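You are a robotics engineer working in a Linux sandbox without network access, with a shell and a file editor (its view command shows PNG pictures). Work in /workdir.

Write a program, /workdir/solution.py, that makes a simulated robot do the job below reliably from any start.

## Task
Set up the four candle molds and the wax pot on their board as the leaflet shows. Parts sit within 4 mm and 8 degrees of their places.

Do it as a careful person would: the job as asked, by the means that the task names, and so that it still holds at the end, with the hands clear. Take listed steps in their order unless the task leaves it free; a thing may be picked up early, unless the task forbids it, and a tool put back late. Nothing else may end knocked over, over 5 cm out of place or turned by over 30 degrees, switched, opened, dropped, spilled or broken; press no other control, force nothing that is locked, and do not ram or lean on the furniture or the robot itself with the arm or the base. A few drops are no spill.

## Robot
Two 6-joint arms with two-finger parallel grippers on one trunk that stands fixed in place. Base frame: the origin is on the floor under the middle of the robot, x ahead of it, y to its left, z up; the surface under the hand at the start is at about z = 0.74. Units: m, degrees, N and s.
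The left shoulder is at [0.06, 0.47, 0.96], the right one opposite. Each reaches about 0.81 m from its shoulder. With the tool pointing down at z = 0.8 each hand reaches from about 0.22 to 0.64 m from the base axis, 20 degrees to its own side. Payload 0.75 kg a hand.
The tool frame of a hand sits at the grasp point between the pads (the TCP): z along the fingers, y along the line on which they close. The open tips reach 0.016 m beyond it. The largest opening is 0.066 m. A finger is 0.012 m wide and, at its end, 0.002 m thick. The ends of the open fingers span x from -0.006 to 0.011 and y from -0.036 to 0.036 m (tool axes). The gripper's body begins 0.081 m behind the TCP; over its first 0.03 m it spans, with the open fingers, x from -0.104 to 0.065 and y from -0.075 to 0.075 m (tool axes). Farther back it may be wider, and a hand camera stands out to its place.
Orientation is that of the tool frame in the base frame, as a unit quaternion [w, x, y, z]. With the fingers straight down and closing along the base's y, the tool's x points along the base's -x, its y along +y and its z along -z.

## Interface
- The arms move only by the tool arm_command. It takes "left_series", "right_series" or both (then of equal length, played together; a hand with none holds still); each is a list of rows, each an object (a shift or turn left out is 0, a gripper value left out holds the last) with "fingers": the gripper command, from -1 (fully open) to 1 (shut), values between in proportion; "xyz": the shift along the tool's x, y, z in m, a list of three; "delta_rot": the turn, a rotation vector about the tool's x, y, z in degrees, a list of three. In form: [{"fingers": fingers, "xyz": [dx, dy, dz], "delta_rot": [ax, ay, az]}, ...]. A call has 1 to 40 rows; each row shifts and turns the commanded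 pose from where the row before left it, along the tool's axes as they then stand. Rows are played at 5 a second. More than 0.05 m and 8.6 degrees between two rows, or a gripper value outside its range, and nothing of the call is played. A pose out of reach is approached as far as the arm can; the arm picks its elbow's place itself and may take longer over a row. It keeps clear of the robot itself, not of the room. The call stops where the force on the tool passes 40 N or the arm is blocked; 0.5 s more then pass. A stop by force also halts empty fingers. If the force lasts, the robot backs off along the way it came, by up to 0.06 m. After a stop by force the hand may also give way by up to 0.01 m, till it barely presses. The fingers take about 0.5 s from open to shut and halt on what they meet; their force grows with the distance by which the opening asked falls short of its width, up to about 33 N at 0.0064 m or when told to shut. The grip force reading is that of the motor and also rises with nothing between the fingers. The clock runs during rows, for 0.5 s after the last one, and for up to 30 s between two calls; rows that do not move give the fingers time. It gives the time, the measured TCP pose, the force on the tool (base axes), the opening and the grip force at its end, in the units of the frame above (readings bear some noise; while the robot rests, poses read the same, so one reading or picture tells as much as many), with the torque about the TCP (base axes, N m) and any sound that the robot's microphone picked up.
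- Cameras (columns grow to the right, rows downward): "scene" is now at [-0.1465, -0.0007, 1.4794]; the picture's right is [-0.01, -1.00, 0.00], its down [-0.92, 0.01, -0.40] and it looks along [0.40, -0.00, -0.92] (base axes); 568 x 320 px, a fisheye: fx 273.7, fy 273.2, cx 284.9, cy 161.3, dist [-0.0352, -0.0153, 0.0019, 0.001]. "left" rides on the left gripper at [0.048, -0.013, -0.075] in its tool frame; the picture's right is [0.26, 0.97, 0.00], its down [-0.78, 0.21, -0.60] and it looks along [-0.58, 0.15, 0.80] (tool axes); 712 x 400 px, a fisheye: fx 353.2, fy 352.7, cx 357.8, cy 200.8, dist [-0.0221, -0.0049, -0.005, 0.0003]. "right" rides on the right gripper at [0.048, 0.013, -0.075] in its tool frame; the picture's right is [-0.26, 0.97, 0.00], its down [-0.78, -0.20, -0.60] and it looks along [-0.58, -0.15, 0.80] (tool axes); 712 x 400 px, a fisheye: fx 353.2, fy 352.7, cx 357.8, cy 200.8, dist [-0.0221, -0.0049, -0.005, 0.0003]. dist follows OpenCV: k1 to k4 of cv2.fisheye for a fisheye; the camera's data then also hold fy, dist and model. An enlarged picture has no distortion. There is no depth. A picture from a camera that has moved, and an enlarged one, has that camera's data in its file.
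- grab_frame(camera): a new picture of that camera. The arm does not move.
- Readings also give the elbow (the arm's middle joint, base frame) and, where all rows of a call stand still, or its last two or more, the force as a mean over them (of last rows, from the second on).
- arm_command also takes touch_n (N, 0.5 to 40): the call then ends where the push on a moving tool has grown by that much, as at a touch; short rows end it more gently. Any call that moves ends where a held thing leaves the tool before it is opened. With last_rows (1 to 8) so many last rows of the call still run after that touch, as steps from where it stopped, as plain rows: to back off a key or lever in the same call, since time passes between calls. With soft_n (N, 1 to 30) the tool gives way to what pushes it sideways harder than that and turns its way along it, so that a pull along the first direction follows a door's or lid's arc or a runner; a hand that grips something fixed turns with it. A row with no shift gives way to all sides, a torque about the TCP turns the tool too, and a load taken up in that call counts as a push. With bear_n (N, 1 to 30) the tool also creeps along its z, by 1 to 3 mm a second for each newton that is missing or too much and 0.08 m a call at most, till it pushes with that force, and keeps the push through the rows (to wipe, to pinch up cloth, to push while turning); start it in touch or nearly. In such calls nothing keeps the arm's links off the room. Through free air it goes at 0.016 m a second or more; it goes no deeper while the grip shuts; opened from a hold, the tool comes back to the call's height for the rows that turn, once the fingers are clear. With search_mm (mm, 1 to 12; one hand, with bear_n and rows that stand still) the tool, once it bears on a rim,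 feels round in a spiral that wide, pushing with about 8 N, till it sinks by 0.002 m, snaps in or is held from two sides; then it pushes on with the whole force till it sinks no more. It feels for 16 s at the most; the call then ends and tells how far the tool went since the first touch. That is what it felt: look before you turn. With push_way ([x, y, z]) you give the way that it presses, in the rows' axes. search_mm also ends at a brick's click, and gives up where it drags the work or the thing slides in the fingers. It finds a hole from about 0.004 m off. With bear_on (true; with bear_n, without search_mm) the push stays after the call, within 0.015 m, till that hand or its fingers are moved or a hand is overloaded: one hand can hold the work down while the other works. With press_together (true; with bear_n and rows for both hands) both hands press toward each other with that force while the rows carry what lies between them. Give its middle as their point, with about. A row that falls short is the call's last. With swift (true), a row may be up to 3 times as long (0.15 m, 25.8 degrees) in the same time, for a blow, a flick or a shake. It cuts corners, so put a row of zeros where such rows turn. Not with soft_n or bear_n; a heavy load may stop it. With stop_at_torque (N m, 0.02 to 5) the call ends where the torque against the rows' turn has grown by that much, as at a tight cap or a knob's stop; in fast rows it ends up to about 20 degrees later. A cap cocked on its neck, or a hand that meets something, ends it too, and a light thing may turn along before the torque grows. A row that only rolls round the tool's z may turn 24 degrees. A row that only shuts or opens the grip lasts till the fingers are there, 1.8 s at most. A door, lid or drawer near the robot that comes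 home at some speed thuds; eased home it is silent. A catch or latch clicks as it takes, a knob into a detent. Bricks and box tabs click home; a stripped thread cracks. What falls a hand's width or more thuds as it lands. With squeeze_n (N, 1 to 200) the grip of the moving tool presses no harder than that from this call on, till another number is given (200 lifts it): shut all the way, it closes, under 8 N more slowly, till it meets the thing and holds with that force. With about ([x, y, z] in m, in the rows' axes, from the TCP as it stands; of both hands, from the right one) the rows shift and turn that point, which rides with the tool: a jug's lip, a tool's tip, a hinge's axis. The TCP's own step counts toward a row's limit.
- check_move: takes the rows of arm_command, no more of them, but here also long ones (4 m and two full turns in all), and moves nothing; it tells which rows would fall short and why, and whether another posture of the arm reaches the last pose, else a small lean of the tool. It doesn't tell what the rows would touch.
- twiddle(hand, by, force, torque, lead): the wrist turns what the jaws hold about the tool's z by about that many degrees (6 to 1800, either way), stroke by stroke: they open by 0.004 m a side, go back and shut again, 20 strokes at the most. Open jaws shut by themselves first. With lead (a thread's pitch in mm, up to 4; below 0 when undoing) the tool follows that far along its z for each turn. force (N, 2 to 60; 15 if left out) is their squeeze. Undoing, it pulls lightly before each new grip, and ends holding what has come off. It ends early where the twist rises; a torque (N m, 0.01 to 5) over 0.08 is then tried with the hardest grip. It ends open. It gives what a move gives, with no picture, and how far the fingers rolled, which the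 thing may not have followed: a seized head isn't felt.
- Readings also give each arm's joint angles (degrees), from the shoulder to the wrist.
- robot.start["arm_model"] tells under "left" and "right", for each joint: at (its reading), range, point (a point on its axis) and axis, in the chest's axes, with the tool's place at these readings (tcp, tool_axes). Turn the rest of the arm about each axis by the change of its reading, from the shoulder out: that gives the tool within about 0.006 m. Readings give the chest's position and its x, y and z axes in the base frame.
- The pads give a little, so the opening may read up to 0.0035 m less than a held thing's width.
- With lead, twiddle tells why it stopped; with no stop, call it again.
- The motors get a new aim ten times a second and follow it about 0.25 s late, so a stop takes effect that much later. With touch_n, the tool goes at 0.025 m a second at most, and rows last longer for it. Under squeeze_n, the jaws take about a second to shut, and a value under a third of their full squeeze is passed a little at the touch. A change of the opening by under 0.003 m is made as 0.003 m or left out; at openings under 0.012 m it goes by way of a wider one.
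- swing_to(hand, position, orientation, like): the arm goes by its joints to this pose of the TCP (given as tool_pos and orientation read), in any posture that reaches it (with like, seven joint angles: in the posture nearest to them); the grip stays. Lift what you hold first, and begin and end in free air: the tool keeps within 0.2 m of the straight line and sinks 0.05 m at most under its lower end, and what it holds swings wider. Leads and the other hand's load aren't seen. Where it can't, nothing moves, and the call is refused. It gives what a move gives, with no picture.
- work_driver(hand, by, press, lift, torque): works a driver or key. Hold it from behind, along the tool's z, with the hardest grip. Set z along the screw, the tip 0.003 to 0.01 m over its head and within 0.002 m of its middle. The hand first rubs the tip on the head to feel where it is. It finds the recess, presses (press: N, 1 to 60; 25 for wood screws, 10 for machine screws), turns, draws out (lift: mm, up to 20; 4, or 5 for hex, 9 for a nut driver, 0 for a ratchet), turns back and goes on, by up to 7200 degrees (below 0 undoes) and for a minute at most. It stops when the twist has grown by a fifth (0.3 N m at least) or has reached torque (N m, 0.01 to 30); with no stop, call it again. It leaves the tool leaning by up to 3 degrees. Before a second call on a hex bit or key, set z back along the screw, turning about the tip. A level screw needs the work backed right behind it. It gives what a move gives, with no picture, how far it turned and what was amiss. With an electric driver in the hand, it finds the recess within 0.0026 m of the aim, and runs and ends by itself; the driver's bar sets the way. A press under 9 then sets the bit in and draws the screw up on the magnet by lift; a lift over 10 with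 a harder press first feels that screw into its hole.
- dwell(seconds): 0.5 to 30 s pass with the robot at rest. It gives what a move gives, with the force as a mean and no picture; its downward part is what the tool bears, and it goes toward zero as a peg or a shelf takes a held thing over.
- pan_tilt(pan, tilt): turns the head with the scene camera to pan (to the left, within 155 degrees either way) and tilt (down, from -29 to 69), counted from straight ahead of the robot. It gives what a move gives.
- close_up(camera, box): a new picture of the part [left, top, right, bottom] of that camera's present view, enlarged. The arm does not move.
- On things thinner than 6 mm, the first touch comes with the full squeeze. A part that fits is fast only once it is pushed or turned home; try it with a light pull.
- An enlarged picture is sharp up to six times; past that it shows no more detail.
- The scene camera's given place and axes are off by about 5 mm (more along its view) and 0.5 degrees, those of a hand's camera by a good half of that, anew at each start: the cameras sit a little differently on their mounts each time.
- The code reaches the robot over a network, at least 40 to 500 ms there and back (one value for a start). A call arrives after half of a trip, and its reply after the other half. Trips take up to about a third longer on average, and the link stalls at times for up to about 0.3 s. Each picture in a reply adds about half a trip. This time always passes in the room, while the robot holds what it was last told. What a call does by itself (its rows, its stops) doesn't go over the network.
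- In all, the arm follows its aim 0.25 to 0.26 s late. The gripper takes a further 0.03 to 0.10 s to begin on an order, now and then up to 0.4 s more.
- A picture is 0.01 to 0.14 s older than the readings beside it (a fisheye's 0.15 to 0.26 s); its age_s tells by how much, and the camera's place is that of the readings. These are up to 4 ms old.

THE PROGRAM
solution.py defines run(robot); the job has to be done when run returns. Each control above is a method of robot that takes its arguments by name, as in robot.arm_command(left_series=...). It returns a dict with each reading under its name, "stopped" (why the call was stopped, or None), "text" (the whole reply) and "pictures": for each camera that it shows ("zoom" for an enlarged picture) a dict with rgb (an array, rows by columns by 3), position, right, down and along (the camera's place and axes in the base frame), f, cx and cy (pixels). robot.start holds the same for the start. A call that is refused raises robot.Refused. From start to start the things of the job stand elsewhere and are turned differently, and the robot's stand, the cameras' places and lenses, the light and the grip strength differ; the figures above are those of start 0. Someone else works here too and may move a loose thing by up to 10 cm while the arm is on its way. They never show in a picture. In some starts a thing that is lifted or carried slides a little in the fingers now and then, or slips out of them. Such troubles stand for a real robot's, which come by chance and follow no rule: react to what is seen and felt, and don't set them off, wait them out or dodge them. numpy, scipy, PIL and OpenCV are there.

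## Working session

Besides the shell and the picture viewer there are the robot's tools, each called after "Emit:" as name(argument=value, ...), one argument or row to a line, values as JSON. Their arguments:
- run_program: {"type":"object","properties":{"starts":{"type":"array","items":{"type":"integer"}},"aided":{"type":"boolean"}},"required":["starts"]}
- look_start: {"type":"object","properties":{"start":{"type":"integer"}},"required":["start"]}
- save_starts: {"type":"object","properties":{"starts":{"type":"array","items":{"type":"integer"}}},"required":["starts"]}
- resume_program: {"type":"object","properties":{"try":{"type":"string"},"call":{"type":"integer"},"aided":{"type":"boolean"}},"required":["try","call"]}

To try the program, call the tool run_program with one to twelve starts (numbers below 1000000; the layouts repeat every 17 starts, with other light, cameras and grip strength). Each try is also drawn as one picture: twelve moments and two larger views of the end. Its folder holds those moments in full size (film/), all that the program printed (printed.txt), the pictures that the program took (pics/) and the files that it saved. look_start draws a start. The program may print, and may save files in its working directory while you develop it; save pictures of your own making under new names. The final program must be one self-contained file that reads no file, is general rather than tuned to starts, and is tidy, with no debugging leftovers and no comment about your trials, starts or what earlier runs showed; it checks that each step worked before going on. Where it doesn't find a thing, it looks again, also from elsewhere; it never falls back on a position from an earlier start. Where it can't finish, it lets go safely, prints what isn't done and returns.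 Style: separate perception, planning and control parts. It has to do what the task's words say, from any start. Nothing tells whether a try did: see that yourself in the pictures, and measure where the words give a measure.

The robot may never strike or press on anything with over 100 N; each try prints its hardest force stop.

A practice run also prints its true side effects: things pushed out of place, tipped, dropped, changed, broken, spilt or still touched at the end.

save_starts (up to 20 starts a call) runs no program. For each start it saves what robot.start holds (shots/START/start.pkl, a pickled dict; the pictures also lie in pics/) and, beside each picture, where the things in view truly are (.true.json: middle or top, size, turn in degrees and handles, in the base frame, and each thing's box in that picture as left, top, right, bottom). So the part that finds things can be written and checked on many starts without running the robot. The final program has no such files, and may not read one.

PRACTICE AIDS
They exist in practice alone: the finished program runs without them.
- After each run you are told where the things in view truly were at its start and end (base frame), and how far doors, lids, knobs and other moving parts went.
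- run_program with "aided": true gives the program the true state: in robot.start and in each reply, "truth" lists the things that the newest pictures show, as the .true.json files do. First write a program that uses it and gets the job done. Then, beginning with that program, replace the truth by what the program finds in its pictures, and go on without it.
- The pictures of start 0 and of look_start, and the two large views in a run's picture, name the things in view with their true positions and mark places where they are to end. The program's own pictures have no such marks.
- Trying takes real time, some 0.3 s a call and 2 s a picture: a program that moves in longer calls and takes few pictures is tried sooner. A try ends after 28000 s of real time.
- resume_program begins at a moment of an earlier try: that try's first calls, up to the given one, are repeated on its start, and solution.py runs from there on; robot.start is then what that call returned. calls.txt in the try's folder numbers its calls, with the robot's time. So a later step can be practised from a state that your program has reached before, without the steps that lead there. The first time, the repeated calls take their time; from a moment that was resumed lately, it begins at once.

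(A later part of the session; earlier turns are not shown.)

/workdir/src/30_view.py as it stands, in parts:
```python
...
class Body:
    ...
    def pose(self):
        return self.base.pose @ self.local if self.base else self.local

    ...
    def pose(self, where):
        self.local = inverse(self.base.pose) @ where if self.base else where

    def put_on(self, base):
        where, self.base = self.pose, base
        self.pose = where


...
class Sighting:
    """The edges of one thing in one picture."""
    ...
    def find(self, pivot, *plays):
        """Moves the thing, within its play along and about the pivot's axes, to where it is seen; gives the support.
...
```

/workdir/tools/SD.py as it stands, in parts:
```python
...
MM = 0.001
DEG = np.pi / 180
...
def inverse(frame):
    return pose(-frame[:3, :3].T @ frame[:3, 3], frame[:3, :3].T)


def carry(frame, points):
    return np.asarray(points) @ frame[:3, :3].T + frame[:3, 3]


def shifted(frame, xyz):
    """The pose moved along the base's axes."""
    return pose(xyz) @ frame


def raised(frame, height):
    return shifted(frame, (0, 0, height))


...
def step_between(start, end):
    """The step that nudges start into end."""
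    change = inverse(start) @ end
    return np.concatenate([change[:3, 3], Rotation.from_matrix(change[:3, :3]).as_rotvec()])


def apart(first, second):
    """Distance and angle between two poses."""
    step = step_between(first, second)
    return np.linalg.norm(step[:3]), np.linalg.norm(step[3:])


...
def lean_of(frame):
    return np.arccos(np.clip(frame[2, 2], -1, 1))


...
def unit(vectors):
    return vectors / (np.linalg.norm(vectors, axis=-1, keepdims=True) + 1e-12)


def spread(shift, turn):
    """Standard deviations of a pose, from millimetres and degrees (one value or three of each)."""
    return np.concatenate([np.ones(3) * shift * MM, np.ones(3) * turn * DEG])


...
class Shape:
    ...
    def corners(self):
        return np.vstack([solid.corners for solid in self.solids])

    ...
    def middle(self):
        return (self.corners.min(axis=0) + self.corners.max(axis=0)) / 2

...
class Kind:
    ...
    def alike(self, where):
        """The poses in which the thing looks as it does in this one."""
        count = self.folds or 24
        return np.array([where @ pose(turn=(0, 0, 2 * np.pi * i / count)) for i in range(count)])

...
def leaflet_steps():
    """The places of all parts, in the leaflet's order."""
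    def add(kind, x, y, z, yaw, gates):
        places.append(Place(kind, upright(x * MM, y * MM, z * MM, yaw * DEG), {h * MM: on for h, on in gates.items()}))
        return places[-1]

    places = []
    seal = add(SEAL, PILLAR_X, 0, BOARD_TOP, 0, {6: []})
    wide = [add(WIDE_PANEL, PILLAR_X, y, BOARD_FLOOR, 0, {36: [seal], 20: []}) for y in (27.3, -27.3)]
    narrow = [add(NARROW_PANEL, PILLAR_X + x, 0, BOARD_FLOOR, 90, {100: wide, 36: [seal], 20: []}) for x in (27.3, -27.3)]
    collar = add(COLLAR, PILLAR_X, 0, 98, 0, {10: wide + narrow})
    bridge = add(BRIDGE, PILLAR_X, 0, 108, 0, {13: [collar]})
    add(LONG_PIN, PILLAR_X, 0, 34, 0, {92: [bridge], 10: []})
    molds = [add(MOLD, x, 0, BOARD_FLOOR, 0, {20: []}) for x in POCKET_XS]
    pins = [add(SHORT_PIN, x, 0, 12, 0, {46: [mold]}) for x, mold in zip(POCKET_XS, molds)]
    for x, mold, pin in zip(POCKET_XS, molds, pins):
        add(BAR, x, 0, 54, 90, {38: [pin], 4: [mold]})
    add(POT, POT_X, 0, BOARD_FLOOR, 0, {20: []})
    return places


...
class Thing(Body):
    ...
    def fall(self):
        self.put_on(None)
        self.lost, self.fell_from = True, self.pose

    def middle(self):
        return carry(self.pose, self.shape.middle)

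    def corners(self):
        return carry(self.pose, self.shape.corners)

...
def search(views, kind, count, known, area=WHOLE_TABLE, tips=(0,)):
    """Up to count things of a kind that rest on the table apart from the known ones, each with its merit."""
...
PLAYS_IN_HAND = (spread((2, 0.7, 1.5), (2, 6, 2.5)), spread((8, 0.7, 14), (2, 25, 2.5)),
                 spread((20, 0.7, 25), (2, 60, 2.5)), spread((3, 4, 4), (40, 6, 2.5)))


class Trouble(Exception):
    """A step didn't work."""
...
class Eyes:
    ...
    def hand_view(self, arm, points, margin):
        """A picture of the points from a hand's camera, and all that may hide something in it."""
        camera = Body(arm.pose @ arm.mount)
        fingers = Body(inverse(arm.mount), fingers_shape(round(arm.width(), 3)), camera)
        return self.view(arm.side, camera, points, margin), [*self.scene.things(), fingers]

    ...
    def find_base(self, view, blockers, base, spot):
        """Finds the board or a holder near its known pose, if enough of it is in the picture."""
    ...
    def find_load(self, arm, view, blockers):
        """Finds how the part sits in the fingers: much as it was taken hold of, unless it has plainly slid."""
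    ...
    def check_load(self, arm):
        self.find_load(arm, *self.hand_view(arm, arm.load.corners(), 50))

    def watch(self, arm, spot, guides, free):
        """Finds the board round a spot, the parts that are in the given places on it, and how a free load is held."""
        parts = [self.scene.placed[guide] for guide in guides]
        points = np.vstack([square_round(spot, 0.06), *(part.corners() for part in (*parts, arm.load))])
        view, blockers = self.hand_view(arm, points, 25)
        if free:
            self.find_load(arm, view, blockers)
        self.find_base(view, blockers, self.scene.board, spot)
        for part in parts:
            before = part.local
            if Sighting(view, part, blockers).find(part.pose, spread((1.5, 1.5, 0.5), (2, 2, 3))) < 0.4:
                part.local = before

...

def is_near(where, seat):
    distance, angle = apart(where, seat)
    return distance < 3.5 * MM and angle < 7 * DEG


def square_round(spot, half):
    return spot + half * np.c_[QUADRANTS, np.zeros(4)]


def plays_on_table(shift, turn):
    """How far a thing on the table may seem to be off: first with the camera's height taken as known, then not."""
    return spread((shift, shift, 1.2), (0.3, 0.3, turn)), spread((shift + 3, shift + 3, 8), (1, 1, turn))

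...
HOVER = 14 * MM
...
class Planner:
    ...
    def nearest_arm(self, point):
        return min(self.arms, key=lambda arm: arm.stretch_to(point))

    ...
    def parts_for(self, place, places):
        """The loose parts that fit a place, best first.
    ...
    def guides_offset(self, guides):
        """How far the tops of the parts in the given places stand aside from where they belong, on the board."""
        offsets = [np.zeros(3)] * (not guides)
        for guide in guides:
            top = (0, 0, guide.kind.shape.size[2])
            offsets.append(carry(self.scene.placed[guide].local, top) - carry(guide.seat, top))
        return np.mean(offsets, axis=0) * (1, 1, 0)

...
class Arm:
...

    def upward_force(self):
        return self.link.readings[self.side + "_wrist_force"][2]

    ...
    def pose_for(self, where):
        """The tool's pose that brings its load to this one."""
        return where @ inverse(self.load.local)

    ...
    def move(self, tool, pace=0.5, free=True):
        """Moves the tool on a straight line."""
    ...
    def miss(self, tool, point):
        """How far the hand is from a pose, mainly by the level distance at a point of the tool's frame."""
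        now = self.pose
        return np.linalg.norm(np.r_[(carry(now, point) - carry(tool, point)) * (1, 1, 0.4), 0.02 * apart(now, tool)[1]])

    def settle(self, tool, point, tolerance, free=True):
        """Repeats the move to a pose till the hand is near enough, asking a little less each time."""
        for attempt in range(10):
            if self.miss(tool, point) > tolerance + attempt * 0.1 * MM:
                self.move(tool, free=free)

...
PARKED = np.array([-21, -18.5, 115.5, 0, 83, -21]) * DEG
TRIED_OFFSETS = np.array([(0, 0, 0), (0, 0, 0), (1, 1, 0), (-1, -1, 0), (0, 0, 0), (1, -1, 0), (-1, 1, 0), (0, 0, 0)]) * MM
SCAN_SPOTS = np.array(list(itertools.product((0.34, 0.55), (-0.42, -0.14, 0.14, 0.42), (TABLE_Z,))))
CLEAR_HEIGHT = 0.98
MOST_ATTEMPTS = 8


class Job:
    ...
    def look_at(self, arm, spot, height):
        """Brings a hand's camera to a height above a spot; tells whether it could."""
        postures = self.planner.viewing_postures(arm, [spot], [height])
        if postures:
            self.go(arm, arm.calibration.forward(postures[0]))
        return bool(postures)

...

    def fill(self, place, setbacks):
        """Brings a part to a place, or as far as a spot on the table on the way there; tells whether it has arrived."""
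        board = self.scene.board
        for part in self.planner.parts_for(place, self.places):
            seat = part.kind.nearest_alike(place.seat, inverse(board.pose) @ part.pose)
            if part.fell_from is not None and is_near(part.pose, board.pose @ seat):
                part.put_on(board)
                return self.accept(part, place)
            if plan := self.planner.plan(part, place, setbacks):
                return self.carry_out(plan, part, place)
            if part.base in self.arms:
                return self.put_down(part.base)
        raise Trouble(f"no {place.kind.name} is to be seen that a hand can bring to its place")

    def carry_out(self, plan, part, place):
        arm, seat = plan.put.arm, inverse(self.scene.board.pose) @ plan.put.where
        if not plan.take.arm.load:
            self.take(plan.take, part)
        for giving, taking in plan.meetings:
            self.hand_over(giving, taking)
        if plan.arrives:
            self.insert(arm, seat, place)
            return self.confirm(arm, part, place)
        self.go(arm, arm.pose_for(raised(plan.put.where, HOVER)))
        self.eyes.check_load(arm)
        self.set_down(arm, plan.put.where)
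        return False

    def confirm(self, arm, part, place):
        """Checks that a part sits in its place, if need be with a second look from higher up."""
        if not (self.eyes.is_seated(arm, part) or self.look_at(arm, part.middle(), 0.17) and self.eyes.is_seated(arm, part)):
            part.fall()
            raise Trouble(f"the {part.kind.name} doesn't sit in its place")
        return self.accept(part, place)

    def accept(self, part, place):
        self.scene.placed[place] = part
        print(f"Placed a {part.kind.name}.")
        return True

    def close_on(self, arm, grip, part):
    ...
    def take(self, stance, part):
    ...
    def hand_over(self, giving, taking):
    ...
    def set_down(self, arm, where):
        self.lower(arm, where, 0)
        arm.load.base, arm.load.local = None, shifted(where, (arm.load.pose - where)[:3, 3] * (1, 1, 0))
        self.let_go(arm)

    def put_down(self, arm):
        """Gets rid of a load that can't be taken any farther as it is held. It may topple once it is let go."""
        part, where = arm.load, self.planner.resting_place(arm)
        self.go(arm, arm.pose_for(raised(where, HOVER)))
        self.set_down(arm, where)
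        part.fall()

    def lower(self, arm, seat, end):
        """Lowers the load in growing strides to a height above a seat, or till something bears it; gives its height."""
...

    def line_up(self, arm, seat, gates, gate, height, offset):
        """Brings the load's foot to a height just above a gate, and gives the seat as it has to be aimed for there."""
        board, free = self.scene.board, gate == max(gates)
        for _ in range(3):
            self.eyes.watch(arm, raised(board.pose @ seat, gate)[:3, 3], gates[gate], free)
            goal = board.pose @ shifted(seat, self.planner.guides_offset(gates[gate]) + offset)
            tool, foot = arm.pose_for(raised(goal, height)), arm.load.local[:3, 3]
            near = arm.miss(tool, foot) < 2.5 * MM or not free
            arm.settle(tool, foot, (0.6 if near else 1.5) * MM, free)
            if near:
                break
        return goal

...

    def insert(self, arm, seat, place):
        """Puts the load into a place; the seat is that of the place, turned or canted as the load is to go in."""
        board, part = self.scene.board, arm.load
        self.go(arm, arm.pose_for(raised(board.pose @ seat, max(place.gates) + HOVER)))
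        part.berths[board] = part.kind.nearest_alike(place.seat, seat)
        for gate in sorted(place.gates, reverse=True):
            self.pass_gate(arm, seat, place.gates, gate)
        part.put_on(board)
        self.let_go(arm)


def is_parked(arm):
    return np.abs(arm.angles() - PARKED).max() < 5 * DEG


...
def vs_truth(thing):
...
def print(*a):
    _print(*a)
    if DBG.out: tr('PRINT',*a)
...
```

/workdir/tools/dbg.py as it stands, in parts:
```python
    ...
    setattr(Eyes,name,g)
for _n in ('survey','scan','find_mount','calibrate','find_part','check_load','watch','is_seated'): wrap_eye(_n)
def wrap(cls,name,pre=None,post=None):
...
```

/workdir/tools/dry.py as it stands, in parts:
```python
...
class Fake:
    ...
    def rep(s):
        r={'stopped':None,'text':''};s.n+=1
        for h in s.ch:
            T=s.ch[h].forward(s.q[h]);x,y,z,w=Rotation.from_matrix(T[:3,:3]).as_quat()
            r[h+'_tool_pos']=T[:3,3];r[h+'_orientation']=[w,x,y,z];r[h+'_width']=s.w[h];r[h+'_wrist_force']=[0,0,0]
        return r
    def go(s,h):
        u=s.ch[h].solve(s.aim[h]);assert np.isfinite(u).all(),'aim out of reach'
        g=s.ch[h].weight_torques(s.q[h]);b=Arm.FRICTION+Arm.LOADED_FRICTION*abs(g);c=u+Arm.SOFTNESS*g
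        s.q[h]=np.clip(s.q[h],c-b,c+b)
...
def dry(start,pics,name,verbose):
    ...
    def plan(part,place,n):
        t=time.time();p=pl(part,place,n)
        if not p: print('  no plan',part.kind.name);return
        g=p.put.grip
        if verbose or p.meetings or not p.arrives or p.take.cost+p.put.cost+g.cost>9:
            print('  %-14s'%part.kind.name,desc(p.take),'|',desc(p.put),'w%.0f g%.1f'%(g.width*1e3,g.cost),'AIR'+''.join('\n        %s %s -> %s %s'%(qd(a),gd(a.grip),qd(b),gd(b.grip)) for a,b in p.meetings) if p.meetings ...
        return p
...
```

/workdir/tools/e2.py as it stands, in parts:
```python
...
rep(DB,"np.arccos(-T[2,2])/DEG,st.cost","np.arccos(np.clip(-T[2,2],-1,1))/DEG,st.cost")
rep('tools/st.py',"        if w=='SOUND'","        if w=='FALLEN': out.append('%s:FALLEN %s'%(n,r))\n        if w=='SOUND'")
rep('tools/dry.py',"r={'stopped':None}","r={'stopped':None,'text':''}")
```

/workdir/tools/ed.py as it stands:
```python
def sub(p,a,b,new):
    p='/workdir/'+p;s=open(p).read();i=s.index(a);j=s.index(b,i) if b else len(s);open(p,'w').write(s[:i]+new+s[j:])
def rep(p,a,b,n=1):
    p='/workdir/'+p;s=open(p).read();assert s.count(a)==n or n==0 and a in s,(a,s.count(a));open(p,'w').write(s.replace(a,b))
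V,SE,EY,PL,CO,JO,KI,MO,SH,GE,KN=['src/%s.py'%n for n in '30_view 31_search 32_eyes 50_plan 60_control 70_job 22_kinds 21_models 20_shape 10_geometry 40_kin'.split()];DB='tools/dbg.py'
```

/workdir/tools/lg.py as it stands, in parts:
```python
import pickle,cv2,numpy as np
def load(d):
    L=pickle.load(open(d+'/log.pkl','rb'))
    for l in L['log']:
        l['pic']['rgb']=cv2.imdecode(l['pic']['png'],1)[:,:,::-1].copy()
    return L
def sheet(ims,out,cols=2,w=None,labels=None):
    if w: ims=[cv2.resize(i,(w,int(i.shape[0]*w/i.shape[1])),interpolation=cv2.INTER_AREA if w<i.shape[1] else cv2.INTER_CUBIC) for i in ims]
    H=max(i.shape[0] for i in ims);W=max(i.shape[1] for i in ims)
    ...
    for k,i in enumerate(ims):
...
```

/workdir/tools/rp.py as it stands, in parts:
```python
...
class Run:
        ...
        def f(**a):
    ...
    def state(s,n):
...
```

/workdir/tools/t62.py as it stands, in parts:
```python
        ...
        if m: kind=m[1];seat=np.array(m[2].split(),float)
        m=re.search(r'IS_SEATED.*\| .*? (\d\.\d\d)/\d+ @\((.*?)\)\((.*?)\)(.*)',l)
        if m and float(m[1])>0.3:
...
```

```bash
cd /workdir/tools; cat > t66.py <<'E'
import glob,re,numpy as np,collections,sys,pickle
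np.set_printoptions(precision=1,suppress=True,linewidth=200)
R=collections.defaultdict(list)
for d in sorted(sum((glob.glob('/workdir/runs/%s*'%p) for p in sys.argv[1:]),[])):
    try: L=open(d+'/trace.txt').read().split('\n');log=pickle.load(open(d+'/calls.pkl','rb'))
    except: continue
    if d.endswith('031_start49') or 'start' not in d: continue
    key=None;base=int(L[0].split()[0]) if L and L[0] else 0
    if base>20: continue
    for l in L:
        m=re.search(r'fill (.*) \((.*)\)',l)
        if m: kind=m[1]
        m=re.search(r'pass_gate \((.*)\)',l)
        if m: key=kind,m[1];tries=[];R[key].append(tries)
        if 'set_down' in l: key=None
        m=re.search(r'insert (\w) lean(\d+).*q\[(.*)\]',l)
        if m: side={'l':'left','r':'right'}[m[1]]
        m=re.search(r'settle n\d+ off\((.*?)\)',l)
        if m: off=np.array(m[1].split(),float)
        m=re.search(r'(\d+) .*lower n(\d+) to (\S+) off\((.*?)\) @\((.*?)\).*F(.*)',l)
        if m and key:
            n,k=int(m[1]),int(m[2]);P=[np.array(log[i][2][side+'_tool_pos'])*1e3 for i in range(n-k-1,n) if side+'_tool_pos' in log[i][2]]
            if len(P)==k: P=[np.array(log[n-k-2][2][side+'_tool_pos'])*1e3]+P
            o=P[0][:2]-(60,470 if side=='left' else -470);o/=np.linalg.norm(o);s=np.array([-o[1],o[0]])
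            e=np.array(m[4].split(),float)
            dr=(P[1]-P[0])[:2] if len(P)>1 else np.zeros(2)
            tries.append((off[:2]@o,off[:2]@s,dr@o,e[:2]@o,e[2]-float(m[3])))
for k,v in R.items():
    ok=np.array([t[-1] for t in v if t]);bad=np.array([x for t in v for x in t[:-1]]).reshape(-1,5)
    print(k,'ok n%d start out %.2f+-%.2f drift1 %.2f end out %.2f h'%(len(ok),ok[:,0].mean(),ok[:,0].std(),ok[:,2].mean(),ok[:,3].mean()),np.percentile(ok[:,4],[0,25,50,75,90,100]),'| bad start out',bad[:,0],'h',bad[:,4])
E
python3 t66.py '02[3-9]' 03
```

```text
('floor seal', '6.0') ok n16 start out -0.12+-0.41 drift1 0.30 end out 0.47 h [-0.7 -0.   0.2  1.6  2.1  2.9] | bad start out [-0.2 -0.7] h [3.1 4.6]
('wide panel', '36.0') ok n33 start out -0.15+-0.35 drift1 -0.15 end out -0.53 h [-7.5 -0.7 -0.3  0.3  0.6  1.2] | bad start out [] h []
('wide panel', '20.0') ok n33 start out -0.06+-0.41 drift1 -0.03 end out 0.74 h [-1.6 -0.7 -0.1  1.3  1.9  6.2] | bad start out [ 0.5 -0.7  0.5 -0.  -0.2] h [6.6 6.5 6.5 6.5 6.2]
('narrow panel', '100.0') ok n31 start out -0.05+-0.36 drift1 -0.07 end out -0.48 h [-7.2 -1.8 -0.5 -0.2  0.7  1.1] | bad start out [0.1 0.1] h [59.3 59.6]
('narrow panel', '36.0') ok n31 start out -0.07+-0.42 drift1 -0.27 end out -0.22 h [-5.6 -0.9 -0.4  0.2  0.6  1.2] | bad start out [] h []
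('narrow panel', '20.0') ok n31 start out 0.07+-0.41 drift1 -0.03 end out 0.78 h [-1.9 -0.7  0.1  1.6  2.   3.7] | bad start out [ 0.2 -0.3 -0.5] h [20.5 -0.4 -0.2]
('collar', '10.0') ok n15 start out 0.14+-0.47 drift1 0.06 end out 1.02 h [-1.2  0.1  0.4  2.2  2.7  3.2] | bad start out [-0.1 -0.7] h [ 1.2 -0.2]
('bridge', '13.0') ok n17 start out -0.22+-0.27 drift1 0.07 end out 1.39 h [-2.1  0.6  2.5  3.2  4.6  8.3] | bad start out [ 0.5  0.7  0.2 -0.4  0.5 -0.1 -0.  -0.1  0.2  0.4  0.6  0.1  0.1 -0.6] h [14.3 10.6 10.1 10.5 10.  13.  10.7  9.5  7.3 10.1 13.7  6.7 10.6 10.4]
('long wick pin', '92.0') ok n15 start out -0.28+-0.39 drift1 0.23 end out 0.21 h [-2.8 -0.5 -0.4 -0.1  0.5  2.4] | bad start out [-0.7 -0.3 -0.8 -0.3] h [79.  80.6 81.1 81.4]
('long wick pin', '10.0') ok n15 start out -0.05+-0.43 drift1 -0.27 end out 1.63 h [-1.1 -0.1  0.4  2.   2.4  3.8] | bad start out [-0.1 -0.4 -0.3 -0.5] h [14.7  7.6  6.7  5.7]
('votive mold', '20.0') ok n39 start out -0.08+-0.42 drift1 -0.10 end out 0.94 h [-0.2  0.2  0.5  2.5  2.9  3.7] | bad start out [ 0. -0.] h [ 5.1 15.7]
('short wick pin', '46.0') ok n37 start out -0.00+-0.41 drift1 -0.20 end out 1.30 h [-1.   0.   0.8  1.9  3.1 36.1] | bad start out [ 0.1  0.   0.1  0.4 -0.3 -0.5 -0.3 -0.1] h [36.4 36.9 37.1 37.6 36.1 37.6 37.4 36.1]
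('wick bar', '38.0') ok n33 start out 0.03+-0.39 drift1 -0.30 end out -0.36 h [-6.6 -1.8 -0.8 -0.1  0.9  1.3] | bad start out [-0.3  0.5  0.1 -0.1 -0.2 -0.   0.2  0.3] h [35.3 35.1  9.7  2.3 31.1 36.5 26.2 12.7]
('wick bar', '4.0') ok n33 start out -0.04+-0.36 drift1 0.71 end out 1.01 h [-1.8  0.1  0.9  2.5  3.2  4.5] | bad start out [-0.5 -0.5 -0.1  0.3 -0.   0.5  0.1] h [5.3 5.  7.3 8.3 6.5 4.9 0.4]
('wax pot', '20.0') ok n9 start out -0.19+-0.37 drift1 -0.15 end out -0.02 h [-0.8  0.   0.7  2.3  2.3  2.4] | bad start out [] h []
```

```bash
cd /workdir/tools; cat rp.py; cat t65.py; cat res.py; cat build.py; cat dry.py
```

```text
import sys,glob,pickle,json,os,types
sys.path.insert(0,'/workdir/tools')
import build;build.build('/workdir/tools/SD.py',['/workdir/tools/dbg.py'])
from SD import *
import SD
from lg import sheet
class Run:
    Refused=RuntimeError
    def __init__(s,name):
        s.d=glob.glob('/workdir/runs/%s*'%name)[0];s.log=pickle.load(open(s.d+'/calls.pkl','rb'))
        s.pics=sorted(glob.glob(s.d+'/pics/*_zoom.png'));s.zi={};k=0
        for i,(n,a,e) in enumerate(s.log):
            if n=='close_up': s.zi[i]=k;k+=1
        s.i=0
    def reply(s,i):
        n,a,e=s.log[i];e=dict(e);e['pictures']={c:dict(p) for c,p in e['pictures'].items()}
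        for c,p in e['pictures'].items():
            p['rgb']=(cv2.imdecode(p['png'],1) if p.get('png') is not None else cv2.imread(s.pics[s.zi[i]] if c=='zoom' else s.d+'/pics/000_%s.png'%c))[:,:,::-1].copy()
        return e
    def __getattr__(s,name):
        if name.startswith('_') or name=='start': raise AttributeError(name)
        def f(**a):
            assert s.log[s.i][0]==name,(s.i,s.log[s.i][0],name);s.i+=1;return s.reply(s.i-1)
        return f
    def state(s,n):
        f=glob.glob(s.d+'/snap/%04d_*.pkl'%n);f=[x for x in f if 'fill' not in x][0]
        J,a,k=thaw(open(f,'rb').read(),s);s.i=n-1;DBG.job=J;DBG.n=n-1;DBG.out=sys.stdout;DBG.snap=False
        for m,_,e in s.log[:n]:
            if e.get('truth'):
                DBG.last=e['truth'];true_board()
        return J,os.path.basename(f)[5:-4],a,k
    def redo(s,n):
        J,name,a,k=s.state(n);os.chdir('/workdir/tools')
        try: getattr(J.eyes,name)(*a,**k)
        except Trouble as e: print('   trouble',e)
        return J
from rp import *
from builtins import print
import time
for f in sorted(sum((glob.glob('/workdir/runs/%s*/snap/*_fallen.pkl'%p) for p in sys.argv[1].split(',')),[])):
    name=f.split('/')[3];n=int(os.path.basename(f)[:4])
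    if sys.argv[2:] and str(n) not in sys.argv[2:]: continue
    R=Run(name);J,part,cams=thaw(open(f,'rb').read(),R);DBG.job=J
    if part.kind is BRIDGE and not sys.argv[2:]: continue
    for m,_,e in R.log[:n]:
        if e.get('truth'): DBG.last=e['truth'];true_board()
    idx=[i for i in range(n) if R.log[i][0]=='close_up'][-len(cams):]
    views=[View(R.reply(i)['pictures']['zoom'],c) for i,(c,b) in zip(idx,cams)];t=time.time()
    allr=[]
    def mx(a,**k):
        if isinstance(a,list) and a and isinstance(a[0],tuple) and 'key' in k: allr.extend(a)
        return max(a,**k)
    SD.max=lambda *a,**k: mx(a[0],**k) if len(a)==1 else max(*a,**k)
    merit,found=search_fallen(views,[b for c,b in cams],part,J.scene.things());th=Thing(part.kind,found);nb=len(part.berths)
    other=[m for m,p in allr if np.linalg.norm(Thing(part.kind,p).middle()-th.middle())>0.008]
    print(name,n,part.kind.name,'%.2f'%merit,'2nd %.2f'%max(other,default=0),'berths',[round(float(m),2) for m,p in allr[len(allr)-nb:]],'lean %.0f'%(lean_of(found)/DEG),vs_truth(th),'%.0fs'%(time.time()-t),flush=True)
import sys,glob,build
# res.py run n [extra files]: solution.py that goes on from the fill snapshot n of a run
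d=glob.glob('/workdir/runs/%s*'%sys.argv[1])[0];n=int(sys.argv[2])
open('/workdir/tools/_res.py','w').write('RESUME=(%d,%r)\n'%(n,open(d+'/snap/%04d_fill.pkl'%n,'rb').read()))
build.build('/workdir/tools/S.py');build.build('/workdir/solution.py',['dbg.py','_res.py']+sys.argv[3:])
import glob,sys
def build(out,extra=()):
    parts=[open(f).read().strip('\n') for f in sorted(glob.glob('/workdir/src/[0-9]*.py'))+list(extra)]
    open(out,'w').write('\n\n\n'.join(parts)+'\n')
if __name__=='__main__':
    build('/workdir/tools/S.py')
    if len(sys.argv)>1: build('/workdir/solution.py',[] if sys.argv[1]=='final' else sys.argv[1:])
from ba import *
import sys,time,pickle,os
class Fake:
    Refused=RuntimeError
    def __init__(s,start,pics):
        s.start=start;s.pics=pics;s.ch={h:Chain(start,h) for h in('left','right')}
        s.q={h:s.ch[h].solve(tool_pose(start,h)) for h in s.ch};s.aim={};s.t=0;s.w={h:0.066 for h in s.ch};s.n=0;s.held=0
    def rep(s):
        r={'stopped':None,'text':''};s.n+=1
        for h in s.ch:
            T=s.ch[h].forward(s.q[h]);x,y,z,w=Rotation.from_matrix(T[:3,:3]).as_quat()
            r[h+'_tool_pos']=T[:3,3];r[h+'_orientation']=[w,x,y,z];r[h+'_width']=s.w[h];r[h+'_wrist_force']=[0,0,0]
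        return r
    def go(s,h):
        u=s.ch[h].solve(s.aim[h]);assert np.isfinite(u).all(),'aim out of reach'
        g=s.ch[h].weight_torques(s.q[h]);b=Arm.FRICTION+Arm.LOADED_FRICTION*abs(g);c=u+Arm.SOFTNESS*g
        s.q[h]=np.clip(s.q[h],c-b,c+b)
    def swing_to(s,hand,position,orientation,like):
        w,x,y,z=orientation;s.aim[hand]=pose(position,Rotation.from_quat([x,y,z,w]).as_matrix());s.go(hand);return s.rep()
    def arm_command(s,**k):
        for n,rows in k.items():
            h=n[:-7];s.t+=0.8+0.2*len(rows)
            for r in rows:
                if 'fingers' in r: s.w[h]=0.033*(1-r['fingers']) or s.held
                if 'xyz' in r: s.aim[h]=nudged(s.aim[h],np.r_[r['xyz'],np.array(r['delta_rot'])*DEG]);s.go(h)
        return s.rep()
    def dwell(s,**k): return s.rep()
    def pan_tilt(s,**k): return s.rep()
    def grab_frame(s,camera): return {'pictures':{'scene':s.pics.pop(0)}}
    def close_up(s,camera,box): return {'pictures':{'zoom':s.pics.pop(0)}}
def desc(st):
    T=st.tool();q=st.arm.calibration.solve(T)/DEG
    g=st.grip.tool;c=carry(g,FINGER_TIP)*1e3
    return '%s ln%2.0f l%2.0f e%3.0f c%4.1f'%(st.arm.side[0],np.arccos(-T[2,2])/DEG,q[1],q[2],st.cost)+' cant%.0f'%(lean_of(st.where)/DEG)*int(lean_of(st.where)>0.02)
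def qd(st): return '%s ln%.0f q%s'%(st.arm.side[0],np.arccos(-st.tool()[2,2])/DEG,(st.arm.calibration.solve(st.tool())/DEG).round().astype(int).tolist())
def gd(g): return 'w%.0f z%.0f t%.0f'%(g.width*1e3,carry(g.tool,FINGER_TIP)[2]*1e3,np.arccos(-g.tool[2,2])/DEG)
def dry(start,pics,name,verbose):
    f=Fake(start,pics);J=Job(f)
    J.eyes.find_mount=lambda a:setattr(a,'mount_measured',True)
    def cal(arm): arm.calibration.learn(arm.angles(),arm.pose,np.eye(6)*1e-9);return True
    J.eyes.calibrate=cal;J.eyes.find_part=lambda *a:None;J.eyes.check_load=lambda *a:None;J.eyes.watch=lambda *x:None;J.eyes.is_seated=lambda a,p:setattr(p,'local',p.berths[J.scene.board]) or True
    co=J.close_on
    def close_on(arm,grip,part): f.held=grip.width;co(arm,grip,part)
    J.close_on=close_on;pl=J.planner.plan
    def plan(part,place,n):
        t=time.time();p=pl(part,place,n)
        if not p: print('  no plan',part.kind.name);return
        g=p.put.grip
        if verbose or p.meetings or not p.arrives or p.take.cost+p.put.cost+g.cost>9:
            print('  %-14s'%part.kind.name,desc(p.take),'|',desc(p.put),'w%.0f g%.1f'%(g.width*1e3,g.cost),'AIR'+''.join('\n        %s %s -> %s %s'%(qd(a),gd(a.grip),qd(b),gd(b.grip)) for a,b in p.meetings) if p.meetings else '' if p.arrives else 'TABLE',"%.1fs"%(time.time()-t))
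        return p
    J.planner.plan=plan;t=time.time();print(name)
    def rec(): raise Trouble("recover")
    J.recover=rec
    import S;S.print=lambda m:m.startswith('Placed') or print('  >',m)
    try: J.run()
    except Trouble as e: print('  TROUBLE',e)
    print('  calls',f.n,'time',round(f.t),'cpu',round(time.time()-t))
    return J
if __name__=='__main__':
  for st in map(int,sys.argv[2:]):
    L=load('../runs/013_start%d'%st);dry(L['start'],[l['pic'] for l in L['log'][:4]],st,int(sys.argv[1]))
```

```bash
cd /workdir/tools; export OMP_NUM_THREADS=1 OPENBLAS_NUM_THREADS=1; cat > t67.py <<'E'
from rp import *
from builtins import print
# is_seated on the bridge snapshots with different plays
PL={'old':[spread((2,2,1),(3,3,5)),spread((6,6,10),(10,10,20))],'mid':[spread((2,2,3),(3,5,5)),spread((6,6,10),(10,10,20))],'mid2':[spread((3,3,4),(4,6,5))]}
for d in sorted(sum((glob.glob('/workdir/runs/%s*'%p) for p in sys.argv[1].split(',')),[])):
    name=d.split('/')[-1]
    if not os.path.exists(d+'/trace.txt'): continue
    ns=[int(l.split()[0]) for l in open(d+'/trace.txt') if 'IS_SEATED' in l and sys.argv[2] in l]
    if not ns: continue
    R=Run(name)
    for n in ns:
        out=[]
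        for k,plays in PL.items():
            J,_,a,_=R.state(n);arm,part=a[:2];E=J.eyes
            seat=part.local=part.berths[J.scene.board] if hasattr(part,'berths') else part.local
            spot=part.pose[:3,3]
            view,blockers=E.hand_view(arm,np.vstack([part.corners(),square_round(spot,0.05)]),25)
            E.find_base(view,blockers,J.scene.board,spot)
            s=Sighting(view,part,blockers);sup=s.find(part.pose,*plays);st=step_between(seat,part.local)
            out.append('%s %.2f dz%.1f ln%.1f'%(k,sup,st[2]*1e3,lean_of(part.local)/DEG))
        print(name,n,' | '.join(out),vs_truth(part),flush=True)
E
python3 t67.py 023,025,027,029,032 bridge
```

```text
023_start17 225 old 0.75 dz0.1 ln0.4 | mid 0.74 dz0.3 ln1.5 | mid2 0.76 dz0.3 ln2.2 ERR (0.1 -0.9 0.3) yaw -0.0 tilt 2.2/3
023_start39 257 old 0.86 dz0.2 ln0.2 | mid 0.84 dz0.7 ln0.1 | mid2 0.84 dz0.8 ln0.2 ERR (-0.7 -0.1 1.2) yaw 0.1 tilt 0.2/0
023_start42 216 old 0.78 dz0.0 ln0.7 | mid 0.87 dz0.2 ln2.8 | mid2 0.86 dz0.3 ln3.0 ERR (-0.7 0.4 0.4) yaw 0.2 tilt 3.0/3
023_start43 217 old 0.84 dz0.1 ln0.3 | mid 0.84 dz0.3 ln0.2 | mid2 0.84 dz0.3 ln0.2 ERR (0.2 -0.4 0.9) yaw 0.0 tilt 0.2/0
025_start21 408 old 0.89 dz0.4 ln3.4 | mid 0.89 dz0.4 ln3.4 | mid2 0.85 dz0.1 ln3.0 ERR (0.6 0.2 0.5) yaw -0.2 tilt 3.0/3
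025_start28 386 old 0.90 dz-1.8 ln0.6 | mid 0.90 dz-1.8 ln0.6 | mid2 0.47 dz-0.5 ln12.2 ERR (-1.0 -0.9 2.2) yaw -0.3 tilt 12.2/0
027_start36 225 old 0.82 dz5.1 ln1.5 | mid 0.73 dz1.4 ln2.1 | mid2 0.86 dz2.1 ln2.8 ERR (0.7 -0.6 0.1) yaw 0.0 tilt 2.8/3
027_start36 227 old 0.98 dz2.9 ln2.9 | mid 0.90 dz1.9 ln1.7 | mid2 0.98 dz2.4 ln2.1 ERR (0.9 -0.7 0.4) yaw 0.3 tilt 2.1/3
027_start37 224 old 0.80 dz0.2 ln0.8 | mid 0.80 dz0.7 ln0.4 | mid2 0.79 dz0.9 ln0.4 ERR (-0.7 -0.5 0.9) yaw 0.4 tilt 0.4/0
027_start41 311 old 0.93 dz0.5 ln0.2 | mid 0.95 dz1.0 ln0.3 | mid2 0.95 dz1.0 ln0.2 ERR (-0.2 1.1 1.0) yaw -0.6 tilt 0.2/0
029_start36 224 old 0.81 dz0.1 ln0.4 | mid 0.81 dz0.7 ln0.7 | mid2 0.81 dz0.8 ln0.6 ERR (-1.1 -0.5 0.8) yaw 0.2 tilt 0.6/0
029_start38 393 old 0.80 dz0.3 ln0.2 | mid 0.80 dz0.6 ln0.1 | mid2 0.79 dz0.7 ln0.2 ERR (-0.4 1.3 0.7) yaw -0.2 tilt 0.2/0
029_start40 228 old 0.80 dz3.2 ln3.5 | mid 0.77 dz2.4 ln3.1 | mid2 0.80 dz2.8 ln3.3 ERR (-0.0 0.1 0.8) yaw -0.1 tilt 3.3/3
029_start40 230 old 1.00 dz2.9 ln3.3 | mid 0.98 dz2.7 ln2.7 | mid2 1.00 dz2.7 ln2.8 ERR (0.1 -0.0 0.7) yaw -0.3 tilt 2.8/3
029_start40 242 old 0.00 dz-0.0 ln0.0 | mid 0.00 dz-0.0 ln0.0 | mid2 0.00 dz-0.0 ln0.0 ERR (-2.0 -2.0 -2.0) yaw 0.0 tilt 0.0/3
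029_start40 277 old 0.69 dz0.3 ln1.2 | mid 0.76 dz1.3 ln0.8 | mid2 0.75 dz1.3 ln0.7 ERR (0.3 0.2 1.3) yaw -0.1 tilt 0.7/0
029_start49 232 old 0.99 dz0.6 ln0.1 | mid 0.98 dz0.8 ln0.1 | mid2 0.98 dz0.8 ln0.1 ERR (-0.9 -0.7 0.8) yaw -0.1 tilt 0.1/0
032_start17 400 old 0.80 dz0.2 ln0.1 | mid 0.81 dz0.7 ln0.2 | mid2 0.82 dz0.8 ln0.2 ERR (0.5 -0.9 0.8) yaw 0.1 tilt 0.2/0
032_start34 379 old 0.92 dz3.9 ln4.1 | mid 0.92 dz3.9 ln4.1 | mid2 0.77 dz2.5 ln2.8 ERR (-0.4 -0.8 0.5) yaw -0.1 tilt 2.8/3
032_start34 381 old 1.00 dz2.9 ln3.1 | mid 0.94 dz2.0 ln2.5 | mid2 1.00 dz2.4 ln2.6 ERR (-0.5 -1.2 0.4) yaw 0.3 tilt 2.6/3
```

```bash
cd /workdir/tools; export OMP_NUM_THREADS=1 OPENBLAS_NUM_THREADS=1; cat > t68.py <<'E'
from rp import *
from builtins import print
import collections
PL={'old':[spread((2,2,1),(3,3,5)),spread((6,6,10),(10,10,20))],'mid':[spread((2,2,2.5),(4,6,5)),spread((6,6,10),(10,10,20))]}
S=collections.defaultdict(list)
for d in sorted(sum((glob.glob('/workdir/runs/%s*'%p) for p in sys.argv[1].split(',')),[])):
    name=d.split('/')[-1]
    if not os.path.exists(d+'/trace.txt'): continue
    ns=[int(l.split()[0]) for l in open(d+'/trace.txt') if 'IS_SEATED' in l]
    if not ns: continue
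    R=Run(name)
    for n in ns:
        for k,plays in PL.items():
            J,_,a,_=R.state(n);arm,part=a[:2];E=J.eyes
            seat=part.local=part.berths[J.scene.board]
            spot=part.pose[:3,3]
            view,blockers=E.hand_view(arm,np.vstack([part.corners(),square_round(spot,0.05)]),25)
            try: E.find_base(view,blockers,J.scene.board,spot)
            except Trouble: continue
            s=Sighting(view,part,blockers);sup=s.find(part.pose,*plays)
            rise=(carry(part.local,part.shape.corners)-carry(seat,part.shape.corners))[:,2].max()*1e3
            if sup>0.4: S[part.kind.name,k].append((rise,sup,np.linalg.norm((part.local-seat)[:2,3])*1e3,lean_of(part.local)/DEG,name[:3]+name[9:]+':%d'%n))
for k,v in sorted(S.items()):
    print(k,len(v),'sup min %.2f xy max %.1f lean max %.1f'%(min(x[1] for x in v),max(x[2] for x in v),max(x[3] for x in v)),'rise',' '.join('%.1f(%s)'%(x[0],x[4]) if x[0]>2 else '%.1f'%x[0] for x in sorted(v)[::-1][:10]))
E
python3 t68.py 027,029,032
```

```text
bash:  8457 Killed                     python3 t68.py 027,029,032
```

```bash
cd /workdir/tools; export OMP_NUM_THREADS=1 OPENBLAS_NUM_THREADS=1; sed -i 's/            J,_,a,_=R.state(n);/            DBG.sight=[];J,_,a,_=R.state(n);/' t68.py; python3 t68.py 027,029,032
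```

```text
('bridge', 'mid') 13 sup min 0.68 xy max 2.5 lean max 4.1 rise 6.8(03234:379) 5.1(03234:381) 4.4(02940:230) 3.7(02940:228) 3.0(02736:225) 2.8(02736:227) 1.3 1.2 1.2 0.9
('bridge', 'old') 13 sup min 0.69 xy max 2.4 lean max 4.1 rise 6.8(03234:379) 6.0(02736:225) 5.7(02940:228) 5.3(02940:230) 5.1(03234:381) 4.9(02736:227) 0.6 0.6 0.6 0.5
('collar', 'mid') 9 sup min 0.81 xy max 1.5 lean max 0.7 rise 1.1 0.9 0.7 0.5 0.5 0.5 0.3 0.2 0.1
('collar', 'old') 9 sup min 0.80 xy max 1.5 lean max 0.6 rise 0.8 0.6 0.6 0.4 0.4 0.3 0.2 0.2 0.1
('floor seal', 'mid') 10 sup min 0.68 xy max 0.6 lean max 1.0 rise 0.6 0.6 0.5 0.5 0.5 0.4 0.4 0.4 0.3 0.3
('floor seal', 'old') 10 sup min 0.67 xy max 0.5 lean max 0.4 rise 0.4 0.4 0.3 0.3 0.3 0.3 0.2 0.2 0.2 0.1
('long wick pin', 'mid') 10 sup min 0.42 xy max 0.7 lean max 7.9 rise 1.3 0.6 0.3 0.2 0.2 0.2 0.2 0.1 0.0 -0.0
('long wick pin', 'old') 9 sup min 0.63 xy max 1.1 lean max 4.3 rise 7.9(03234:506) 0.2 0.1 0.1 0.1 0.1 0.1 0.1 0.0
('narrow panel', 'mid') 19 sup min 0.72 xy max 0.3 lean max 1.8 rise 0.5 0.4 0.4 0.4 0.3 0.3 0.3 0.3 0.3 0.2
('narrow panel', 'old') 19 sup min 0.72 xy max 0.3 lean max 1.7 rise 0.3 0.3 0.2 0.2 0.2 0.2 0.2 0.2 0.1 0.1
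('short wick pin', 'mid') 21 sup min 0.60 xy max 1.1 lean max 5.5 rise 1.4 0.8 0.6 0.5 0.5 0.5 0.5 0.4 0.4 0.3
('short wick pin', 'old') 21 sup min 0.77 xy max 1.1 lean max 1.7 rise 0.5 0.4 0.4 0.4 0.4 0.3 0.3 0.3 0.2 0.2
('votive mold', 'mid') 23 sup min 0.92 xy max 1.3 lean max 1.0 rise 1.0 0.9 0.8 0.8 0.8 0.7 0.7 0.6 0.5 0.4
('votive mold', 'old') 23 sup min 0.92 xy max 1.3 lean max 0.9 rise 0.7 0.6 0.6 0.5 0.5 0.5 0.5 0.4 0.4 0.4
('wax pot', 'mid') 5 sup min 0.77 xy max 0.7 lean max 0.9 rise 0.9 0.6 0.4 -0.2 -0.2
('wax pot', 'old') 5 sup min 0.80 xy max 1.1 lean max 0.7 rise 0.8 0.4 0.3 0.0 -0.1
('wick bar', 'mid') 19 sup min 0.82 xy max 2.4 lean max 2.7 rise 1.9 1.5 1.2 1.1 1.1 1.0 0.6 0.5 0.5 0.5
('wick bar', 'old') 19 sup min 0.82 xy max 2.8 lean max 1.2 rise 0.7 0.6 0.6 0.5 0.5 0.4 0.3 0.3 0.3 0.2
('wide panel', 'mid') 21 sup min 0.58 xy max 0.3 lean max 1.3 rise 0.4 0.3 0.2 0.2 0.2 0.2 0.2 0.2 0.2 0.2
('wide panel', 'old') 21 sup min 0.57 xy max 0.4 lean max 1.3 rise 0.3 0.2 0.2 0.2 0.2 0.2 0.1 0.1 0.1 0.1
```

```bash
cd /workdir/tools; cat > e1.py <<'E'
from ed import *
rep(KI,'0, 108, 0, {13: [collar]})','0, 108, 0, {11: [collar], 4: [collar]})')
sub(EY,'    def watch(self','def square_round','''    def watch(self, arm, spot, guides):
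        """Finds the board round a spot and the parts in the given places on it; gives the picture and what is in it."""
        parts = [self.scene.placed[guide] for guide in guides]
        points = np.vstack([square_round(spot, 0.06), *(part.corners() for part in (*parts, arm.load))])
        view, blockers = self.hand_view(arm, points, 25)
        self.find_base(view, blockers, self.scene.board, spot)
        for part in parts:
            before = part.local
            if Sighting(view, part, blockers).find(part.pose, spread((1.5, 1.5, 0.5), (2, 2, 3))) < 0.4:
                part.local = before

    def find_seated(self, arm, part):
        """Finds a part that has been let go at its berth on the board; gives the support."""
        part.local = part.berths[self.scene.board]
        spot = part.pose[:3, 3]
        view, blockers = self.hand_view(arm, np.vstack([part.corners(), square_round(spot, 0.05)]), 25)
        self.find_base(view, blockers, self.scene.board, spot)
        return Sighting(view, part, blockers).find(part.pose, *PLAYS_IN_SEAT)


''')
sub(EY,'    def watch(self','        for part in parts:','''    def watch(self, arm, spot, guides, free, pressed):
        """Finds the board round a spot and the parts that are in the given places on it.

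        It also finds how the load is held: always if that is free, and as far as it shows if it has been pressed.
        """
        parts = [self.scene.placed[guide] for guide in guides]
        points = np.vstack([square_round(spot, 0.06), *(part.corners() for part in (*parts, arm.load))])
        view, blockers = self.hand_view(arm, points, 25)
        if free:
            self.find_load(arm, view, blockers)
        elif pressed:
            with suppress(Trouble):
                self.find_load(arm, view, blockers)
        self.find_base(view, blockers, self.scene.board, spot)
''')
rep(EY,'''spread((3, 4, 4), (40, 6, 2.5)))
''','''spread((3, 4, 4), (40, 6, 2.5)))
PLAYS_IN_SEAT = spread((2, 2, 1), (3, 3, 5)), spread((3, 3, 4), (4, 6, 5)), spread((6, 6, 10), (10, 10, 20))
''')
rep(JO,'''TRIED_OFFSETS = np.array([(0, 0, 0), (0, 0, 0), (1, 1, 0), (-1, -1, 0), (0, 0, 0), (1, -1, 0), (-1, 1, 0), (0, 0, 0)]) * MM
''','''# Outward from the shoulder and sideways. An arm that presses down slides outward, so most of them are short.
TRIED_OFFSETS = np.array([(-0.4, 0), (-0.9, 0), (-0.4, 0.9), (-0.4, -0.9), (0.6, 0), (-1.4, 0.8), (-1.4, -0.8), (0, 0)]) * MM
''')
sub(JO,'    def fill(self','    def close_on','''    def fill(self, place, setbacks):
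        """Brings a part to a place, or as far as a spot on the table on the way there; tells whether it has arrived."""
        for part in self.planner.parts_for(place, self.places):
            if self.has_fallen_into(part, place):
                arm = self.planner.nearest_arm(part.middle())
                part.put_on(self.scene.board)
                self.look_at(arm, part.middle(), INSPECTION_HEIGHT)
                return self.confirm(arm, part, place, setbacks)
            if plan := self.planner.plan(part, place, setbacks):
                self.carry_out(plan, part, place)
                return plan.arrives and self.confirm(plan.put.arm, part, place, setbacks)
            if part.base in self.arms:
                return self.put_down(part.base)
        raise Trouble(f"no {place.kind.name} is to be seen that a hand can bring to its place")

    def has_fallen_into(self, part, place):
        board = self.scene.board
        return (part.fell_from is not None and board in part.berths
                and any(is_near(part.pose, seat) for seat in part.kind.alike(self.scene.seat(place))))

    def carry_out(self, plan, part, place):
        arm, seat = plan.put.arm, inverse(self.scene.board.pose) @ plan.put.where
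        if not plan.take.arm.load:
            self.take(plan.take, part)
        for giving, taking in plan.meetings:
            self.hand_over(giving, taking)
        if plan.arrives:
            self.insert(arm, seat, place)
        else:
            self.go(arm, arm.pose_for(raised(plan.put.where, HOVER)))
            self.eyes.check_load(arm)
            self.set_down(arm, plan.put.where)

    def confirm(self, arm, part, place, setbacks):
        """Checks that a part is all the way down in its place, in doubt with a second look from higher up."""
        seat, slack = part.berths[self.scene.board], (2.5 + 0.6 * setbacks) * MM
        support = self.eyes.find_seated(arm, part)
        if (support < 0.65 or not sits(part, seat, slack)) and self.look_at(arm, part.middle(), INSPECTION_HEIGHT):
            support = self.eyes.find_seated(arm, part)
        if support > 0.4 and sits(part, seat, slack):
            self.scene.placed[place] = part
            print(f"Placed a {part.kind.name}.")
            return True
        part.fall()
        if support > 0.75:
            part.lost, part.berths = False, {}
        raise Trouble(f"the {part.kind.name} doesn't sit in its place")

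''')
sub(JO,'    def line_up(self','    def insert','''    def line_up(self, arm, seat, gates, gate, height, attempt):
        """Brings the load's foot to a height just above a gate, and gives the seat as it has to be aimed for there."""
        board, free = self.scene.board, gate == max(gates)
        for _ in range(3):
            self.eyes.watch(arm, raised(board.pose @ seat, gate)[:3, 3], gates[gate], free, attempt > 0)
            goal = board.pose @ shifted(seat, self.planner.guides_offset(gates[gate]))
            goal = shifted(goal, TRIED_OFFSETS[attempt] @ arm.outward_and_sideways())
            tool, foot = arm.pose_for(raised(goal, height)), arm.load.local[:3, 3]
            near = arm.miss(tool, foot) < 2.5 * MM or not free
            arm.settle(tool, foot, (0.6 if near else 1.5) * MM, free)
            if near:
                break
        return goal

    def pass_gate(self, arm, seat, gates, gate):
        """Lowers the load through a gate to the next one or to its seat, trying to each side where it is held up."""
        end, rim = max((other + 3 * MM for other in gates if other < gate), default=0), gate
        for attempt in range(len(TRIED_OFFSETS)):
            goal = self.line_up(arm, seat, gates, gate, rim + 3 * MM, attempt)
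            height = self.lower(arm, goal, end)
            if height < end + np.clip(0.4 * (gate - end), (1.9 + 0.3 * attempt) * MM, 8 * MM):
                return
            rim = max(gate, height)
            arm.move(arm.pose_for(raised(goal, rim + 4 * MM)), free=False)
        raise Trouble(f"the {arm.load.kind.name} doesn't go in")

''')
rep(JO,'''def is_parked(arm):''','''def is_near(where, seat):
    distance, angle = apart(where, seat)
    return distance < 3.5 * MM and angle < 7 * DEG


def sits(part, seat, slack):
    """Whether a part is near a seat on its base, with no corner higher than it belongs by more than the slack."""
    corners = part.shape.corners
    return is_near(part.local, seat) and (carry(part.local, corners) - carry(seat, corners))[:, 2].max() < slack


def is_parked(arm):''')
rep(JO,'CLEAR_HEIGHT = 0.98\n','CLEAR_HEIGHT = 0.98\nINSPECTION_HEIGHT = 0.17\n')
rep(CO,'''    def upward_force''','''    def outward_and_sideways(self):
        x, y = unit(self.pose[:2, 3] - self.chain.shoulder[:2])
        return np.array([(x, y, 0), (-y, x, 0)])

    def upward_force''')
rep(DB,"'watch','is_seated')","'watch','find_seated')")
rep('tools/dry.py',"J.eyes.is_seated=lambda a,p:setattr(p,'local',p.berths[J.scene.board]) or True","J.eyes.find_seated=lambda a,p:setattr(p,'local',p.berths[J.scene.board]) or 1")
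rep('tools/st.py',"'IS_SEATED'","'IS_SEATED','FIND_SEATED'")
E
python3 e1.py && python3 build.py dbg.py && grep -n "is_near\|is_seated" ../src/*.py
```

```text
../src/70_job.py:172:                and any(is_near(part.pose, seat) for seat in part.kind.alike(self.scene.seat(place))))
../src/70_job.py:308:def is_near(where, seat):
../src/70_job.py:316:    return is_near(part.local, seat) and (carry(part.local, corners) - carry(seat, corners))[:, 2].max() < slack
```

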